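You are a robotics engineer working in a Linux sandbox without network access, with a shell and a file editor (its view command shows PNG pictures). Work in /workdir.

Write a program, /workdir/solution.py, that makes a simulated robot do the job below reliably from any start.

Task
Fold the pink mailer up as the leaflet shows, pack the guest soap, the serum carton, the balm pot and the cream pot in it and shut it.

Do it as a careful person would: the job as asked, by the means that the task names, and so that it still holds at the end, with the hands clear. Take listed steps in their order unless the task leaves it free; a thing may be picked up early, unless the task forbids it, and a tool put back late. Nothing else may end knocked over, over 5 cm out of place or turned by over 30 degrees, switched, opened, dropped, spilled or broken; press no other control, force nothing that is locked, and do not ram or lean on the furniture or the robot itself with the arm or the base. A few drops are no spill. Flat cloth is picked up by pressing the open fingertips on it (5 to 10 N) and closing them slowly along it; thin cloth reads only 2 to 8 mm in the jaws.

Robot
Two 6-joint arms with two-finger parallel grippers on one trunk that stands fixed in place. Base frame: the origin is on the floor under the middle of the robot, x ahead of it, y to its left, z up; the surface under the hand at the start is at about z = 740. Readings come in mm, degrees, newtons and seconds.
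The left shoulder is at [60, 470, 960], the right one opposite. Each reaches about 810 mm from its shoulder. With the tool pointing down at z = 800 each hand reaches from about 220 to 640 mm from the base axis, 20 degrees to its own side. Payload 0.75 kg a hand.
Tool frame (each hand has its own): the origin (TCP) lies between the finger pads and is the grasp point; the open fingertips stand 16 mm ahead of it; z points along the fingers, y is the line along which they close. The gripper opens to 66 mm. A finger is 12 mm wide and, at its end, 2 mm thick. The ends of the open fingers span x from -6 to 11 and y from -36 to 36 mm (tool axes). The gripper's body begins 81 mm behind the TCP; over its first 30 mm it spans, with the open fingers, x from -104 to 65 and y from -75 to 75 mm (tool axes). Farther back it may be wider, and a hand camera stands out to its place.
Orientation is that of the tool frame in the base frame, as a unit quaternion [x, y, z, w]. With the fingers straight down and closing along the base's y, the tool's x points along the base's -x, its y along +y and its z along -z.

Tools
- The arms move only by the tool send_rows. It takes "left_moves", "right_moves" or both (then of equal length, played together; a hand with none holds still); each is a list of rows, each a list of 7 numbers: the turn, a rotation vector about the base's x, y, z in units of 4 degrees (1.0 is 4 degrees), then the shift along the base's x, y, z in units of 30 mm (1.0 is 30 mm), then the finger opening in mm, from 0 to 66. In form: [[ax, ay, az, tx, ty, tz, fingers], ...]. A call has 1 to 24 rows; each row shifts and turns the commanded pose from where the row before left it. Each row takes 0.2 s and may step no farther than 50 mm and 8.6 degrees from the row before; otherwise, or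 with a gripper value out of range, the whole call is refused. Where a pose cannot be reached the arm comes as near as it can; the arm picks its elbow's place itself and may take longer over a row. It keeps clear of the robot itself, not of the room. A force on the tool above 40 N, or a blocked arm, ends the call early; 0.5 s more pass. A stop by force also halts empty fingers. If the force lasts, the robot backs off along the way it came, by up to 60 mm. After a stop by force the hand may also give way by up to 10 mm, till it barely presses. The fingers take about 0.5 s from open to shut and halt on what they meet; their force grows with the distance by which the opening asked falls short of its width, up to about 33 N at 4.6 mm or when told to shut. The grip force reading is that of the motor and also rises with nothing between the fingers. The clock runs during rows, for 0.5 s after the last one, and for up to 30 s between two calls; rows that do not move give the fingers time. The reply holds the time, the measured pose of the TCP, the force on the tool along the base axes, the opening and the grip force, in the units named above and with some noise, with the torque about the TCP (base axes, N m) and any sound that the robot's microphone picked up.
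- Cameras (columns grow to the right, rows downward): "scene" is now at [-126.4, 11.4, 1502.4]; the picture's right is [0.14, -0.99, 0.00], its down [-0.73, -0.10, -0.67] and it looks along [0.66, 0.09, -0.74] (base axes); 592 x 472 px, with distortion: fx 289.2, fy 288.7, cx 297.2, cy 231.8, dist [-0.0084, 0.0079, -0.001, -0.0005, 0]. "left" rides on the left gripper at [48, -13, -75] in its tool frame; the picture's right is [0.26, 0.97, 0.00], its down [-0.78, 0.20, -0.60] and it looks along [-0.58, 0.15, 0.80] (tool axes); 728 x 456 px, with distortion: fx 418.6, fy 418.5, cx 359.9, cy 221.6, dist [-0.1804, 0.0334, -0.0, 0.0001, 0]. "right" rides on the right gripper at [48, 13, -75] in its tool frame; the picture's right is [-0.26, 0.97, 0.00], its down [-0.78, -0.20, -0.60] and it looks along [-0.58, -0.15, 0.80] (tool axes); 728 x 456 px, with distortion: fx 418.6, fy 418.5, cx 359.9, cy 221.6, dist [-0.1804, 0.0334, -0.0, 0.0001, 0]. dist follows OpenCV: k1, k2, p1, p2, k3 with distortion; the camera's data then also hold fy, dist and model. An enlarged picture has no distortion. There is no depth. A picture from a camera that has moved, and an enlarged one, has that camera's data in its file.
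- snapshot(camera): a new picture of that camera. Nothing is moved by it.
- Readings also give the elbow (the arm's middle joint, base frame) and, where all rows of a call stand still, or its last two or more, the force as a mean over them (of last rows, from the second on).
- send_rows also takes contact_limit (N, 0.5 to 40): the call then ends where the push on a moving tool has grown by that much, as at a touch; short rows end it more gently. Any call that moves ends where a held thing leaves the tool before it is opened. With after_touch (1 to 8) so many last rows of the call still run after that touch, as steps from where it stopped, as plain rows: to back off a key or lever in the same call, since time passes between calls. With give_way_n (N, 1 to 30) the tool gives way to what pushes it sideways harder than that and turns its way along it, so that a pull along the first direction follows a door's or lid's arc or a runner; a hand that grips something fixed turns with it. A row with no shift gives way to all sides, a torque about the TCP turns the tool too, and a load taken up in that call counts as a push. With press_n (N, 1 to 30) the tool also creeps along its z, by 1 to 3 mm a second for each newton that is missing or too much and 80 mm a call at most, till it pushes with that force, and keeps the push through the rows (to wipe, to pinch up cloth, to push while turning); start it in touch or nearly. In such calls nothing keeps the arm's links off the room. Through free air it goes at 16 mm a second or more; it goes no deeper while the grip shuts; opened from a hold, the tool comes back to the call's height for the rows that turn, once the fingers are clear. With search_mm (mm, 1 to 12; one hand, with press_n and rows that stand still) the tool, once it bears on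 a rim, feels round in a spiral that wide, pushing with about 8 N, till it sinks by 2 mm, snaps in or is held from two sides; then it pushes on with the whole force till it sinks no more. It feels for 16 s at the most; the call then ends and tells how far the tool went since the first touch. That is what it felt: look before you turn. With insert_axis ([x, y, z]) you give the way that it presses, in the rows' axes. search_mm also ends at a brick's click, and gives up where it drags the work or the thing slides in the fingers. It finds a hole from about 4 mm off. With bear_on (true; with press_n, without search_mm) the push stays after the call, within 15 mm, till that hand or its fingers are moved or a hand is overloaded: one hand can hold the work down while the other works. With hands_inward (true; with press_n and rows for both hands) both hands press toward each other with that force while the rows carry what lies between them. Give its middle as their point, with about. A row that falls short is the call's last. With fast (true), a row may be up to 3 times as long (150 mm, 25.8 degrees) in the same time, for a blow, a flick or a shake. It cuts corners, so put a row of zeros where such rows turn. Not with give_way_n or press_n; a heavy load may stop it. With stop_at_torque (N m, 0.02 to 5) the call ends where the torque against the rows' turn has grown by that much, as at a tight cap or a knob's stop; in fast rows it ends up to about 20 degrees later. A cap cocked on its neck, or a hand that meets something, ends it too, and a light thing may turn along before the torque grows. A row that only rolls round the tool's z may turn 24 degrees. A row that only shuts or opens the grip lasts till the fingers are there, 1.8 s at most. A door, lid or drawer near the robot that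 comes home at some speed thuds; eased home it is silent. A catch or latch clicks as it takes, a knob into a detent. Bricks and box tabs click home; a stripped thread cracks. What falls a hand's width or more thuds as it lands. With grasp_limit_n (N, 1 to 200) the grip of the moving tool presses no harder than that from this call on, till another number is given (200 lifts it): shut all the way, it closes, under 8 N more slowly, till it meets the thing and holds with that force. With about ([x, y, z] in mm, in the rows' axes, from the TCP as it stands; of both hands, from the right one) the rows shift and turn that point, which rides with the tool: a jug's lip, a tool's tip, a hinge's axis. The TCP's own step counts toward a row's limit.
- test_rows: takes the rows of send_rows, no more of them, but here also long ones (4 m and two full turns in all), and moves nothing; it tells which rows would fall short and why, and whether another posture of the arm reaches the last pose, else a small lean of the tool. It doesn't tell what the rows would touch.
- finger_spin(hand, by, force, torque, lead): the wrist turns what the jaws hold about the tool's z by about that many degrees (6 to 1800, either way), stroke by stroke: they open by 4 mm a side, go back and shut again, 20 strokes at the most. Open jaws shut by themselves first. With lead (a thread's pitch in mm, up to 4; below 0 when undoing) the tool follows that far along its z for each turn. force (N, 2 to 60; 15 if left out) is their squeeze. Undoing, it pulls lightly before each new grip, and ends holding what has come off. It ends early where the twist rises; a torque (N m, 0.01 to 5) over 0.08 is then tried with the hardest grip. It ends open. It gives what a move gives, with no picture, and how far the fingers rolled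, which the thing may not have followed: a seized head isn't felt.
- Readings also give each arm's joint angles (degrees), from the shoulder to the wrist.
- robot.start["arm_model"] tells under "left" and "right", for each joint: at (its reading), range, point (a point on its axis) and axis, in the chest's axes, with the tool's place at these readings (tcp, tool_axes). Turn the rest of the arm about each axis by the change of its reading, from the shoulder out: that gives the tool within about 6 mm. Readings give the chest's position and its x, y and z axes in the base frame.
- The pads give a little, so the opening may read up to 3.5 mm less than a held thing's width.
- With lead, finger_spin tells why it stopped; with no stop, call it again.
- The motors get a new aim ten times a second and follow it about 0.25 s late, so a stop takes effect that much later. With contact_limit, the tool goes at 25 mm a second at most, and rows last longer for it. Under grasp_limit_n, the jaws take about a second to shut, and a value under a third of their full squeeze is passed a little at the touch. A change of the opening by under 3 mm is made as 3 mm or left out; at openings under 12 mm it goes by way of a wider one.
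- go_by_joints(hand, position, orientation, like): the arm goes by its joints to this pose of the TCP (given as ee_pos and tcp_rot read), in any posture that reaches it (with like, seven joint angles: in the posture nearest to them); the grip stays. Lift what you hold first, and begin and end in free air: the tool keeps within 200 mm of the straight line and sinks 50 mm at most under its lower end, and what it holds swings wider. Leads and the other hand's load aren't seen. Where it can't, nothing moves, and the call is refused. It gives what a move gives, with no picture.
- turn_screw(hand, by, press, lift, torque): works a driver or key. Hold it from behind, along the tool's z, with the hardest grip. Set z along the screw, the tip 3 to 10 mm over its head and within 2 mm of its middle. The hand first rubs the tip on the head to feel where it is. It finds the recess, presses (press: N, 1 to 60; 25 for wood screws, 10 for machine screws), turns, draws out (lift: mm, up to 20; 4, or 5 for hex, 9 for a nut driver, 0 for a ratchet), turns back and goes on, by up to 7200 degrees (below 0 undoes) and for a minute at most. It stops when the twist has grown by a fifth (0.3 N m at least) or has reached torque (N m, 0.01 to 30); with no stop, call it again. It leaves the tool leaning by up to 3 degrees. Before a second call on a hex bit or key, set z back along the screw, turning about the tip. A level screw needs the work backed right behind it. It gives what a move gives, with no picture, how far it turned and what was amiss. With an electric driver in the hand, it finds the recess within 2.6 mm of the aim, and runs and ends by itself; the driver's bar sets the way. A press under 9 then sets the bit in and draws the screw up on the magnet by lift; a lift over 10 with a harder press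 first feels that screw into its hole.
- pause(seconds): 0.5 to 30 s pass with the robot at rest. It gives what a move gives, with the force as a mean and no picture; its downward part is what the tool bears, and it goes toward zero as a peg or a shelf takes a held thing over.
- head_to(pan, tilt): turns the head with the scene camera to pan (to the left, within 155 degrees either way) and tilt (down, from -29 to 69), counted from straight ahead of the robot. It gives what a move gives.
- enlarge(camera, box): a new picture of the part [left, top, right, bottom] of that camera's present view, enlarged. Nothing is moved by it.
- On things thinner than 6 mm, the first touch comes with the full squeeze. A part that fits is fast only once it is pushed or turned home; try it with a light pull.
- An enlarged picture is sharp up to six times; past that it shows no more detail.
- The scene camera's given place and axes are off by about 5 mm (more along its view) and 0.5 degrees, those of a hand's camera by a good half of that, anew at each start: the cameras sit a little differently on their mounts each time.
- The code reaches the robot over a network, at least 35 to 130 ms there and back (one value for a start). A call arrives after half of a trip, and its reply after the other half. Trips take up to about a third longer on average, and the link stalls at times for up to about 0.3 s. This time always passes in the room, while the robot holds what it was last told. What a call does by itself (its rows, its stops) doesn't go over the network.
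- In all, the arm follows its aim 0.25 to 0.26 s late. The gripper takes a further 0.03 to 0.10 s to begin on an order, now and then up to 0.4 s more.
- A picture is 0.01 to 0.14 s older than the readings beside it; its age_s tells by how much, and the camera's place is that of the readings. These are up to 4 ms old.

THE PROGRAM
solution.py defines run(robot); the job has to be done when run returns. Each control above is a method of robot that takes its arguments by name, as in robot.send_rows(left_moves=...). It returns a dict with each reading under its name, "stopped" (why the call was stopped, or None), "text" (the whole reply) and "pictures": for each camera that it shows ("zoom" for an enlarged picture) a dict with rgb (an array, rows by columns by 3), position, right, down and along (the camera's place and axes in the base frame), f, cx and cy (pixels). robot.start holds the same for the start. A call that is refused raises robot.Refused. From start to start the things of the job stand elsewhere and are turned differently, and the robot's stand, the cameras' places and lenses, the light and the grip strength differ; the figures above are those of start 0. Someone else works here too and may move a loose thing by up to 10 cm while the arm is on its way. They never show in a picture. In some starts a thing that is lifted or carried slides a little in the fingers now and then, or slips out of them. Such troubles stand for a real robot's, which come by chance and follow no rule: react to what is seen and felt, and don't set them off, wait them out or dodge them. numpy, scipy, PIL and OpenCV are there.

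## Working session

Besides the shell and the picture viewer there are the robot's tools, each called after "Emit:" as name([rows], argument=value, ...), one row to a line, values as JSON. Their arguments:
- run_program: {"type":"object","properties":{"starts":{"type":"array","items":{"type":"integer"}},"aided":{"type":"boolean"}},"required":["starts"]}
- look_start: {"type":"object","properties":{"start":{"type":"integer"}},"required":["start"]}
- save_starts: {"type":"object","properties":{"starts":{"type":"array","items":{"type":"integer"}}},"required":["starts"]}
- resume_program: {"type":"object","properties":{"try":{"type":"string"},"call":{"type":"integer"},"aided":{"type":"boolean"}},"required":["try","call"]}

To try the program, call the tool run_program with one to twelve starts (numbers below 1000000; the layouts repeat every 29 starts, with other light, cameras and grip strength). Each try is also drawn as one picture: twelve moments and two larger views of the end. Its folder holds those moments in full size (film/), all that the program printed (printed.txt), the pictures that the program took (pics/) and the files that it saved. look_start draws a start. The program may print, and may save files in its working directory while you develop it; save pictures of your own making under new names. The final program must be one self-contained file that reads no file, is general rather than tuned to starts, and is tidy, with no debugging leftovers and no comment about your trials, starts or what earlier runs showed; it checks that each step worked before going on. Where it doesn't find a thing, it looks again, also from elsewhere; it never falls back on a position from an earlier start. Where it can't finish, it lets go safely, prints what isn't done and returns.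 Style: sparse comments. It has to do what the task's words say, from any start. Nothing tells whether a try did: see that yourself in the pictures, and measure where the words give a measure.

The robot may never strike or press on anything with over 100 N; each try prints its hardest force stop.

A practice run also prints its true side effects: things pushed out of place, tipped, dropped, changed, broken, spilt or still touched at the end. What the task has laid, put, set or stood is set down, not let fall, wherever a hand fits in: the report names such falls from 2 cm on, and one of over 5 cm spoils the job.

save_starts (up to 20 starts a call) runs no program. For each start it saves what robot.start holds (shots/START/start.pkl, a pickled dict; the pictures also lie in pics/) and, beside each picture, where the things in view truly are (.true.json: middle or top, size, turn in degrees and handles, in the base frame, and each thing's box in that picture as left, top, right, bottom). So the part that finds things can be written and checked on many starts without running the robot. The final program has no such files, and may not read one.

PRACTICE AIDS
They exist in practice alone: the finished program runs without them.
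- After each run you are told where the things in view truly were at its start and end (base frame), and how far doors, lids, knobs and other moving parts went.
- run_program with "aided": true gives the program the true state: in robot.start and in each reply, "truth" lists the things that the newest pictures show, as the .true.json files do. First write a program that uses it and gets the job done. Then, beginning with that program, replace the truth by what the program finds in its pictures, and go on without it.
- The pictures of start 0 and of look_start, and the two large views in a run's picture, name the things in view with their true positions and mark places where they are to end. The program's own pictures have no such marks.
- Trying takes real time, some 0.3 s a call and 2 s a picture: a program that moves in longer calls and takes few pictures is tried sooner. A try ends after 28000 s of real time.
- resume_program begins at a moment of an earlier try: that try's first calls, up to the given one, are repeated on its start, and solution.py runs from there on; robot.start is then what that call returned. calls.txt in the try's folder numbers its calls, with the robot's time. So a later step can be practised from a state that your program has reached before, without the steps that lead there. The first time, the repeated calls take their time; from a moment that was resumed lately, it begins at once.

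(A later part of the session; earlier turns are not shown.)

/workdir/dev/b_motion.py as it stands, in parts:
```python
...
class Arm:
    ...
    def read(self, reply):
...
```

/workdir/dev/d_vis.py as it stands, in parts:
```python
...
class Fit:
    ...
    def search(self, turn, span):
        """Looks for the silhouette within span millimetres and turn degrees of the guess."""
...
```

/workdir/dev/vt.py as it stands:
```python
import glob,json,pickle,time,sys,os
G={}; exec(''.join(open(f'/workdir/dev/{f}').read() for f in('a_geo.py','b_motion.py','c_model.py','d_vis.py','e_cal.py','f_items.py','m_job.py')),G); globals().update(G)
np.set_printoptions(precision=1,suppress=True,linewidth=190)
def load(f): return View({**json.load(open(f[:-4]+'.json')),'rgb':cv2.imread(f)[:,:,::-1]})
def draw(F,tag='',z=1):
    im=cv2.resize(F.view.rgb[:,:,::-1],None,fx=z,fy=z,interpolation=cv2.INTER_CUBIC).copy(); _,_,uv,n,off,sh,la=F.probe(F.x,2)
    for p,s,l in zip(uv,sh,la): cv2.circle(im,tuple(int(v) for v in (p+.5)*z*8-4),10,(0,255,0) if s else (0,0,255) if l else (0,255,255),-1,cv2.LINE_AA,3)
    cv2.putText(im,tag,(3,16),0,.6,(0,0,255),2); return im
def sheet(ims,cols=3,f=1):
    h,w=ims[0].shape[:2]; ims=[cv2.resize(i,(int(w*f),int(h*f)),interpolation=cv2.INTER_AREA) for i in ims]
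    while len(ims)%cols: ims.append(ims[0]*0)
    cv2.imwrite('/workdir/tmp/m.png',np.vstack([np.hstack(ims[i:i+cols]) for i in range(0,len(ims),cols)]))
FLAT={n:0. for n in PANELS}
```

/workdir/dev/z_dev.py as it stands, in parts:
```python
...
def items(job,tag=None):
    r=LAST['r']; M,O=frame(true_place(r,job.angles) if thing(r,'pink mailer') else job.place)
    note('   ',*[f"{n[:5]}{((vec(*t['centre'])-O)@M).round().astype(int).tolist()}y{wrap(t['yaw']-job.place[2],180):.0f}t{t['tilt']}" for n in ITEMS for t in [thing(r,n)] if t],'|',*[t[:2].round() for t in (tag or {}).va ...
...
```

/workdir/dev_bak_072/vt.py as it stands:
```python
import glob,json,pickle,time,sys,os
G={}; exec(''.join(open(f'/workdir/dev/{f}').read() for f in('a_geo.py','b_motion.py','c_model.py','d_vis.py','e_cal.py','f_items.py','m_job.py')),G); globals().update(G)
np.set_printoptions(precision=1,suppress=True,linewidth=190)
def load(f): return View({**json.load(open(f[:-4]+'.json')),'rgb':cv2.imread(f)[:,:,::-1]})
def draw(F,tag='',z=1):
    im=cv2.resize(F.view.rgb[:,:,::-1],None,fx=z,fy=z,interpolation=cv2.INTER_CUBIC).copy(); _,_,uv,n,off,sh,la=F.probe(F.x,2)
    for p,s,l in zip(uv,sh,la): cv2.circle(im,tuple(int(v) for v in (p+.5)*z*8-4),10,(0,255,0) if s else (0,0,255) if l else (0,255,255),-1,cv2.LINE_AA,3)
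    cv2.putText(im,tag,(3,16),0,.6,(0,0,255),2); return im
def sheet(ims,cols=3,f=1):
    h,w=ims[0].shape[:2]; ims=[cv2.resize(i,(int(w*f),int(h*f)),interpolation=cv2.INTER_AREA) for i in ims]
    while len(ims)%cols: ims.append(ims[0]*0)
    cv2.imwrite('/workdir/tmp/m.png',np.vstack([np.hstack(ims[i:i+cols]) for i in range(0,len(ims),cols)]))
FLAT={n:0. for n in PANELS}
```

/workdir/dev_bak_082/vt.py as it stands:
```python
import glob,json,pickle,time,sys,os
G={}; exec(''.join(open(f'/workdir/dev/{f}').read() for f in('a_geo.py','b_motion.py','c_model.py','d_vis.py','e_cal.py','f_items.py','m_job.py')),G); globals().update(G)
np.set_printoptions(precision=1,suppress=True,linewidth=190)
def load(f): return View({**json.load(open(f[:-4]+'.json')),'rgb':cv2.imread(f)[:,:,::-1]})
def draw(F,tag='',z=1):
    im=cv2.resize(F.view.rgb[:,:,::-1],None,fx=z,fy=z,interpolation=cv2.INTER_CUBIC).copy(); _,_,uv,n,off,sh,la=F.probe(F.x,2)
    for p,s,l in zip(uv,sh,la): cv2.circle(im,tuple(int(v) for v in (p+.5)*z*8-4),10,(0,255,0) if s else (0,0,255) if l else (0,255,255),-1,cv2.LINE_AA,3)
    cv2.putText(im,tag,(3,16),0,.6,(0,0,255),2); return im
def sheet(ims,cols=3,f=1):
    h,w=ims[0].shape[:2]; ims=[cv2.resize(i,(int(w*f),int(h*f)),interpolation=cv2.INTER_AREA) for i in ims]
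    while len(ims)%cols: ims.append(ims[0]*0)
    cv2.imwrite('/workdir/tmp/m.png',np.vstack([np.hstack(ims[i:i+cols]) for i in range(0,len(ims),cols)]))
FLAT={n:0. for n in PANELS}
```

```bash
cd /workdir/dev; export OMP_NUM_THREADS=1; python3 - <<'E'
from vt import *
sheet([cv2.imread(f) for n in (284,300,319) for f in glob.glob(f'/workdir/runs/087_start1019/v/{n}_*.png')],3,.8)
E
grep -h "shift.*Linner" ../runs/08[17]*/out.txt | grep -v "Ltop=90" | grep -o "Ltop=[^ ]* Linner=[^ ]*" | tr '\n' ';' | cut -c1-700; echo;  grep -h "roll_side rolled" ../runs/08[17]*/out.txt | sed 's/  */ /g; s/\[ /[/g' | grep -o "[lr]:m[^g]*g2[0-9]" | tr '\n' ' '
```

```text
Ltop=0/4 Linner=16/11;Ltop=0/4 Linner=15/10;Ltop=0/9 Linner=14/5;Ltop=0/10 Linner=16/6;Ltop=0/6 Linner=14/8;Ltop=0/9 Linner=14/4;Ltop=0/9 Linner=15/6;Ltop=0/5 Linner=16/10;Ltop=0/10 Linner=15/6;Ltop=0/4 Linner=15/11;Ltop=0/10 Linner=15/4;Ltop=142/31 Linner=92/78;Ltop=0/10 Linner=13/3;Ltop=0/5 Linner=17/11;Ltop=0/8 Linner=15/6;Ltop=0/9 Linner=13/4;Ltop=0/5 Linner=15/10;

l:m[0 -3 5]F[-5 -3 3]g27 r:m[0 -2 -1]F[0 0 2]g29 l:m[1 0 6]F[-2 -1 3]g29 r:m[0 -2 -2]F[0 0 1]g29 l:m[-1 -1 3]F[0 0 3]g29 r:m[0 -1 1]F[1 0 4]g27 l:m[0 -1 1]F[1 1 4]g27 r:m[-1 -2 1]F[2 -1 5]g27 l:m[0 0 4]F[-2 0 0]g29 r:m[1 0 -3]F[2 -2 4]g27 l:m[0 0 4]F[-1 1 2]g28 l:m[1 -2 3]F[-4 -1 1]g28 r:m[0 -1 -2]F[2 -1 4]g29 l:m[0 -2 2]F[0 0 0]g28 r:m[0 0 -1]F[1 0 2]g28 l:m[0 -3 2]F[-1 -1 4]g29 r:m[1 -1 -2]F[-1 0 2]g29 l:m[0 -1 5]F[-1 0 2]g28 r:m[-1 -2 1]F[-1 0 3]g28 l:m[0 0 3]F[-2 1 2]g28 r:m[0 -3 -2]F[0 0 4]g29 l:m[-1 -1 5]F[-2 -2 3]g29 r:m[1 -1 -1]F[2 -1 4]g28 l:m[0 -2 1]F[-2 0 0]g29 r:m[0 -1 1]F[1 -1 4]g27 l:m[0 -2 2]F[-4 -2 1]g28 l:m[-1 0 5]F[-2 0 0]g27 r:m[1 -1 -1]F[0 0 2]g29 l:m[0 -1 4]F[-2 -1 6]g28 r:m[0 -2 -2]F[1 -1 2]g29 l:m[1 -1 3]F[0 0 1]g27 r:m[1 -1 -1]F[1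 -1 4]g29 l:m[0 -1 4]F[-1 -1 4]g29 r:m[0 -1 0]F[1 0 5]g27 l:m[0 0 1]F[2 2 3]g27 r:m[-1 -1 -1]F[0 -1 2]g29 l:m[0 -2 3]F[-1 -1 4]g28 r:m[1 -1 -3]F[1 -1 3]g28 l:m[1 -2 4]F[-1 -2 4]g28 r:m[0 -3 0]F[2 -2 6]g27 
```

View /workdir/tmp/m.png

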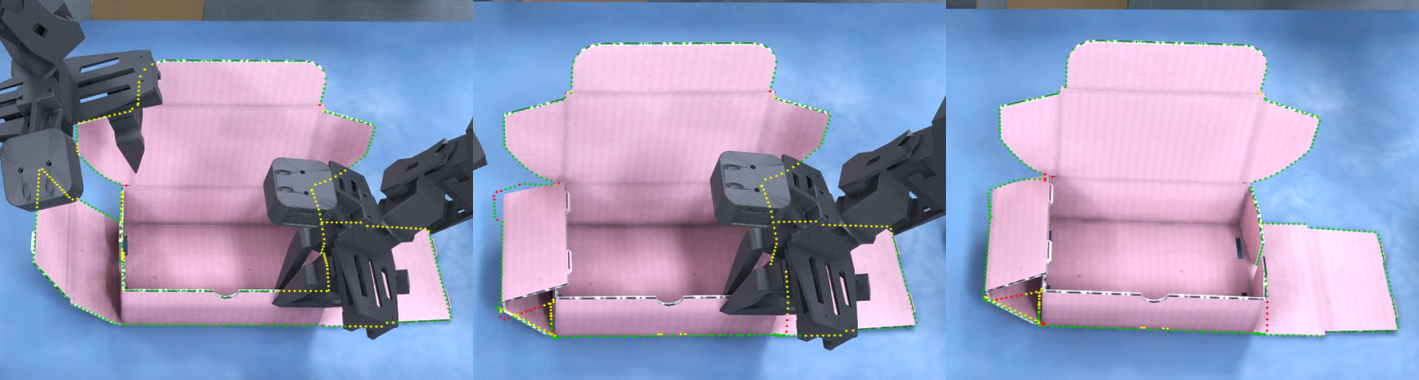

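```bash
cd /workdir/dev; python3 - <<'E'
import glob,re
for f in sorted(glob.glob('../runs/073*/out.txt')+glob.glob('../runs/08[17]*/out.txt')):
    L=open(f).read().split('\n'); o={'B':[],'F':[],'L':[],'R':[]}
    for i,l in enumerate(L):
        if 'flick hooked' in l:
            n=next(x for x in L[i:] if 'expect' in x)
            for k,p in (('R','Rinner'),('L','Linner'),('F','fr'),('B','bk')):
                m=re.search(' '+p+r'=(\S+)',n)
                if m: o[k].append(m[1]); break
    print(f[8:-8].replace('_start',' '),*[k+':'+','.join(v) for k,v in o.items()])
E
```

```text
073 1 B:2/3 F:7/7 L:9/5 R:9/6
073 2 B:2/3 F:6/6 L:10/7 R:14/13
073 20 B:2/3 F:5/5,13/13 L:8/3 R:8/6
073 28 B:2/3 F:8/8 L:5/1,7/1,7/2 R:5/2,6/2
073 3 B:2/3 F:4/4,14/14 L:4/0,6/2,7/2 R:7/4
073 4 B:2/2 F:7/7 L:13/11 R:11/9
073 6 B:2/3 F:2/3,9/9 L:10/7 R:9/6
073 7 B:2/3 F:5/5 L:11/8 R:12/8
081 11 B:2/3 F:5/5 L:11/9 R:15/15
081 12 B:3/3 F:7/7 L:11/9 R:16/16
081 13 B:2/3 F:4/4,11/12 L:6/3,7/3 R:13/14
081 14 B:2/3 F:8/8 L:8/4 R:4/1,6
081 15 B:2/3 F:6/7 L:9/6 R:8/5
081 16 B:2/3 F:5/6 L:13/10 R:13/14
081 17 B:3/3 F:5/5 L:2/0,5/1,6/2 R:5/2,6/2,6/3
081 18 B:2/3 F:6/6 L:12/13 R:5/2,7/3
081 5 B:2/3 F:5/6 L:8/4 R:7/4
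081 9 B:2/3 F:6/6 L:11/8 R:15/15
087 1002 B:2/3 F:3/4,10/11 L:7/4,8/4 R:12/10
087 1009 B:2/3 F:4/4,11/12 L:12/9 R:12/10
087 1014 B:2/3 F:7/7 L:6/2,7/3,8/3 R:4/2,4/2,4,7/3
087 1019 B:-0/1,2/3 F:4/4,13/13 L:17/17 R:
087 1023 B:2/3 F:-0/0,5/5,14/14 L:8/1 R:13/13
087 1034 B:2/3 F:6/7 L:11/9 R:11/8
087 1036 B:2/3 F:7/7 L:13/10 R:13/13
087 1039 B:2/3 F:7/8 L:11/8 R:12/12
087 1040 B:2/3 F:5/5,14/14 L:8/4 R:11/10
087 1066 B:2/2 F:-0/0,4/4,13/13 L:4/2,5/2 R:3/1,3/1,4/2
087 1071 B:2/3 F:7/8 L:11/8 R:14/14
```

```bash
cd /workdir/dev; wc -l [a-z]_*.py; cat n_plan.py
```

```text
  141 a_geo.py
  192 b_motion.py
   66 c_model.py
  300 d_vis.py
   85 e_cal.py
   97 f_items.py
  702 m_job.py
  297 n_plan.py
   81 z_dev.py
 1961 total
    def clear(self, side):
        """Draws a hand out along its fingers and away to its own side; what it carries is put back."""
        body, arm = self.body, self.body.arms[side]
        carrying = side == 'left' and body.laden and arm.gap > 14
        body.laden &= side != 'left'
        free = arm.goal.but(gap=0 if carrying else min(66, arm.gap + 25), force=0 * UP)
        out = free.but(-45 * free.R[:, 2])
        x, y, z = self.local(out.p)
        if z < 260:
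            body.go({side: [free] * 3 + [out]}, step=12)
            body.go({side: self.overhead(out) if abs(x) < 110 and y < 50 else out.but(max(0, 122 - z) * UP)})
            body.go({side: self.outside(side, arm.goal)})
        if carrying:
            *way, home = self.way_back
            body.swing({side: way[0].but(gap=0)})
            body.go({side: [p.but(gap=0) for p in way + [home] * 2] + [home] * 5 + way[::-1]}, step=10)
        body.swing({side: PARK[side]})
        body.play({side: [PARK[side]]}, grasp_limit_n=200)

    def release(self):
        """Takes both hands away, the holding one last."""
        holder, self.grip = self.grip and self.grip[0], None
        for side in sorted(SIDE, key=lambda s: s == holder):
            for _ in range(2):
                with suppress(Stopped):
                    self.clear(side)
                    break
            with suppress(Stopped):
                self.body.home(side, PARK[side])

    def carry_out(self, stage):
        for attempt in range(4, -1, -1):
            try:
                if attempt < 4 and self.fit:
                    self.locate(*FLAPS)
                return stage()
            except Stopped as e:
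                note('STOPPED', e)
                if not attempt:
                    raise
                self.release()

    def prepare(self):
        """Brings the blank to where the hand cameras see it well, and calibrates arms and head on it."""
        for side in SIDE:
            self.body.home(side, PARK[side])
        self.eye = Eye(self.body)
        self.locate(wide=True)
        for _ in range(3):
            self.bring(WORK, 25)
            self.body.swing(PARK)
            self.locate()
            before, place = self.place, calibrate(self.body, self.place)
            self.locate()
            if place is not None and np.abs(self.place - before).max() < 3 and self.eye.align(place):
                self.place = place
                return ck(self, 'cal')
        raise Failed('the arms cannot be calibrated')

    def raise_walls(self):
        def flick_back():
            self.hold('tuck edge')
            self.flick('right', self.lifter('back', 97, 0, skew=.35), 157.5, 7, 1.8, (1, 3, 6, 10, 14, 19, 24, 29))
            self.expect({'back': 3}, 'lid')

        def flick_front():
            self.hold('front')
            self.flick('left', self.lifter('front', -22, 0), 57.8, 12, 4.8, (2, 4, 8, 12, 17, 23, 30))
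            self.expect({'front': 8})

        def fold_front():
            self.hold('front')
            self.fold_front(163)
            self.creased.add('front')
            self.expect({'front': 87, 'left front ear': -34, 'right front ear': -34})

        def fold_back():
            self.hold('back')
            self.fold_back(157)
            self.creased.add('back')
            self.expect({'back': 85, 'lid': 1, 'left back ear': -22, 'right back ear': -22})

        if not self.creased:
            self.bring(WORK, 7)
        insist('the back wall does not lift', lambda: self.on('tuck', 0, 275)[0][2] > 8, flick_back, 5)
        insist('the front wall does not lift', lambda: self.angles['front'] > 5, flick_front, 5)
        for wall, attempt in (('front', fold_front), ('back', fold_back)):
            insist('the %s wall does not stand' % wall, lambda: wall in self.creased and self.angles[wall] > 60, attempt, 2)
            ck(self, wall)

    def stand_wall(self, wall, angle):
        for more in (0, 3):
            if self.angles[wall] < angle - 3:
                self.hold('right ears')
                self.stand(wall, angle + more)
                self.expect({wall: angle})
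        if self.angles[wall] < angle - 10:
            raise Failed('the %s wall does not stand' % wall)

    def turn_ear_in(self, side, wall):
        ear = '%s %s ear' % (side, wall)

        def attempt():
            if self.angles[wall] < 71:
                self.stand_wall(wall, 78)
            if wall == 'back' and self.angles[wall] > 85:
                self.hold('left')
                self.lay_back(82)
                self.expect({wall: 80})
            self.hold('left' if side == 'left' else 'right ears')
            self.fold_ear(side, wall, 163)
            self.expect({ear: 85, wall: 68})

        insist('the %s does not stay in' % ear, lambda: self.angles[ear] > 70, attempt)

    def turn_ears_in(self):
        self.bring(SQUARE, 15)
        for side, wall in product(SIDE, ('back', 'front')):
            self.turn_ear_in(side, wall)
        for wall in ('front', 'back'):
            self.stand_wall(wall, 89)
        ck(self, 'ears')

    def build_side(self, side):
        outer, top, inner = parts = [side + ' ' + part for part in ('outer', 'top', 'inner')]
        ears, pressed = [side + ' front ear', side + ' back ear'], []

        def flick():
            self.hold(side)
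            self.flick(side, self.lifter(inner, 0, 90), 56.2, 12, 3, (2, 4, 8, 12, 17, 23, 30, 38, 46, 54))
            self.expect({inner: 11}, outer)

        def raise_outer():
            insist('the %s side does not lift' % side, lambda: self.on(inner, -SIDE[side] * 214.4, 0)[0][2] > 8, flick, 5)
            self.hold(side)
            self.raise_side(side)
            self.expect({outer: 44}, inner, *ears)
            ck(self, side + '_raised')

        def lock():
            self.site = ROLL[side]
            self.shift(OTHER[side], self.site)
            clicks = self.body.clicks
            self.lock_side(side)
            self.angles.update(dict.fromkeys(ears, 90.0))
            self.expect(dict.fromkeys(parts, 90.0), 'front', 'back')
            pressed.append(self.angles[outer] > 82 and self.angles[top] + self.angles[inner] > 150)
            if pressed[-1] and (self.body.clicks >= clicks + 2 or sum(pressed) > 1):
                self.angles.update(dict.fromkeys(parts + ears, 90.0))
                self.fixed.update(parts + ears)

        insist('the %s side does not stand' % side, lambda: self.angles[outer] > 30, raise_outer, 2)
        insist('the tabs of the %s side do not lock' % side, lambda: outer in self.fixed, lock, 4)
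        ck(self, side)

    def build_sides(self):
        self.build_side('left')
        self.bring(ACROSS, 20)
        self.build_side('right')
        self.angles.update(front=90.0, back=89.0)
        self.fixed.update(('front', 'back'))

    def turn_wing_in(self, side, work):
        def attempt():
            self.hold(side + work)
            self.fold_wing(side)
            self.expect({side + ' wing': 95}, 'lid')

        insist('the %s wing does not stay in' % side, lambda: self.angles[side + ' wing'] > 86, attempt)

    def turn_wings_in(self):
        self.bring(PACK, 15)
        for side in ('right', 'left'):
            self.turn_wing_in(side, ' wing')
        self.let_go()
        ck(self, 'wings')

    def views(self):
        yield self.eye.view(ZONES[0], 0)
        yield self.fit.view
        yield self.eye.view(ZONES[1], 0)
        for side, y in (*product(['left'], (540, 440, 340, 240, 150, 70)), ('right', -340), ('right', -230)):
            pose = Pose((370, y, 1015), tool((0, 0), 90 * SIDE[side]), 66)
            parked = Pose(PARK[side].p, pose.R, 66)
            self.body.swing({side: parked})
            self.body.go({side: pose}, rest=1)
            view = self.hand_view(side)
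            self.body.go({side: parked})
            yield view

    def survey(self, names):
        """Where these things stand; what the head does not see is sought with the hands."""
        places = dict.fromkeys(names)
        for view in self.views():
            places = {name: spot(view, name, self.place) if place is None else place for name, place in places.items()}
            if all(place is not None for place in places.values()):
                break
        return {name: place for name, place in places.items() if place is not None}

    def unpacked(self):
        """What is still to be packed. A thing that has fallen in is taken up again, if the fingers can get it."""
        self.body.swing(PARK)
        self.locate('lid', 'left wing', 'right wing')
        items(self)
        self.stowed = {name for name in self.stowed if in_box(self.fit.view, name, self.place, SLOTS[name][0])}
        self.stowed |= {name for name in ITEMS if self.tries[name] > 3 and in_box(self.fit.view, name, self.place)}
        return [name for name in ITEMS if name not in self.stowed]

    def pack(self):
        while todo := self.unpacked():
            hopeful = [name for name in todo if self.tries[name] < 6]
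            if not hopeful:
                raise Failed('not in the box: ' + ', '.join(todo))
            places = self.survey(hopeful)
            self.surveyed(places)
            self.tries.update(2 * [name for name in hopeful if name not in places])
            while places and all(self.tries[name] < 6 for name in places):
                room = {name: min(self.grasp(name, places)[1], 3) for name in places}
                name = max(places, key=lambda n: (places[n][3] != BOARD, room[n]))
                x = self.local(np.r_[places[name][:2], TABLE])[0]
                self.tries[name] += 1
                if room[name] < 0 and -175 < x < -92 and not self.away_from(PACK, 25):
                    self.push_aside()
                elif self.take(name, places):
                    self.put(name)
                    del places[name]
        ck(self, 'packed')

    def looks_shut(self):
        """Whether the things are hidden and the front wall's edge shows before the tuck."""
        self.body.swing(PARK)
        angles = dict.fromkeys(FLAPS, 90.0)
        fit = Fit(self.eye.view(corners(self.place, angles), 50), self.place, angles)
        fit.search(6, 40)
        found = fit.follow(dict.fromkeys(FLAPS, 0), 0)
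        shown, lacking = np.array(fit.tally(fit.x))[:, NAMES.index('front')]
        note('shut?', found, shown, lacking, fit.x[6:9], true_angles(LAST['r']).get('lid')); keep(overlay(fit), 'shut')
        if not found or shown < 2 * lacking or any(in_box(fit.view, name, fit.x[6:9]) for name in ITEMS):
            return False
        self.place, self.angles = fit.x[6:9], angles
        return True

    def press_lid(self):
        """Presses the lid home; tells whether it lies level with the walls."""
        proud = self.bear({'left': self.tip((0, -36, 61), tool((-12, -10), 135))}, 18)['left'][2]
        note('proud', proud, hands(self))
        self.withdraw('left')
        return proud < 5

    def tuck_lid_in(self):
        def open_lid():
            self.site = self.place
            self.hold('left, packed')
            self.open_lid()
            self.expect({'lid': 2}, 'tuck', 'left wing', 'right wing')

        def crease_tuck():
            self.crease_tuck(85)
            self.expect({'tuck': 42}, 'lid')

        self.locate('lid', 'tuck', 'left wing', 'right wing')
        if self.angles['lid'] > 70:
            raise Failed('the lid is stuck')
        insist('the lid does not open again', lambda: self.angles['lid'] < 12, open_lid)
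        for side in ('right', 'left'):
            self.turn_wing_in(side, ', packed')
        self.bring(PACK, 25)
        self.let_go()
        self.back_up()
        self.confirm()
        insist('the tuck does not stay bent', lambda: self.angles['tuck'] > 30, crease_tuck)
        ck(self, 'tuck')
        self.close_lid()
        self.body.go({'right': self.goal('right').but(frame(self.place)[0] @ vec(170, 20, 40))})

    def shut(self):
        for _ in range(5):
            if not self.looks_shut():
                self.tuck_lid_in()
            elif self.press_lid() and self.looks_shut():
                return ck(self, 'shut')
        raise Failed('the lid does not stay shut')


def run(robot):
    job = Job(Body(robot))
    stages = [(job.prepare, 'finding the mailer'), (job.raise_walls, 'raising the front and back walls'),
              (job.turn_ears_in, 'turning the ears in'), (job.build_sides, 'rolling and locking the side walls'),
              (job.turn_wings_in, 'turning the wings in'), (job.pack, 'packing'), (job.shut, 'shutting the lid')]
    for i, (stage, _) in enumerate(stages):
        try:
            job.carry_out(stage)
        except Failed as trouble:
            note('FAILED', trouble)
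            job.release()
            print('Gave up: %s. Not done: %s.' % (trouble, ', '.join(what for _, what in stages[i:])))
            return
```

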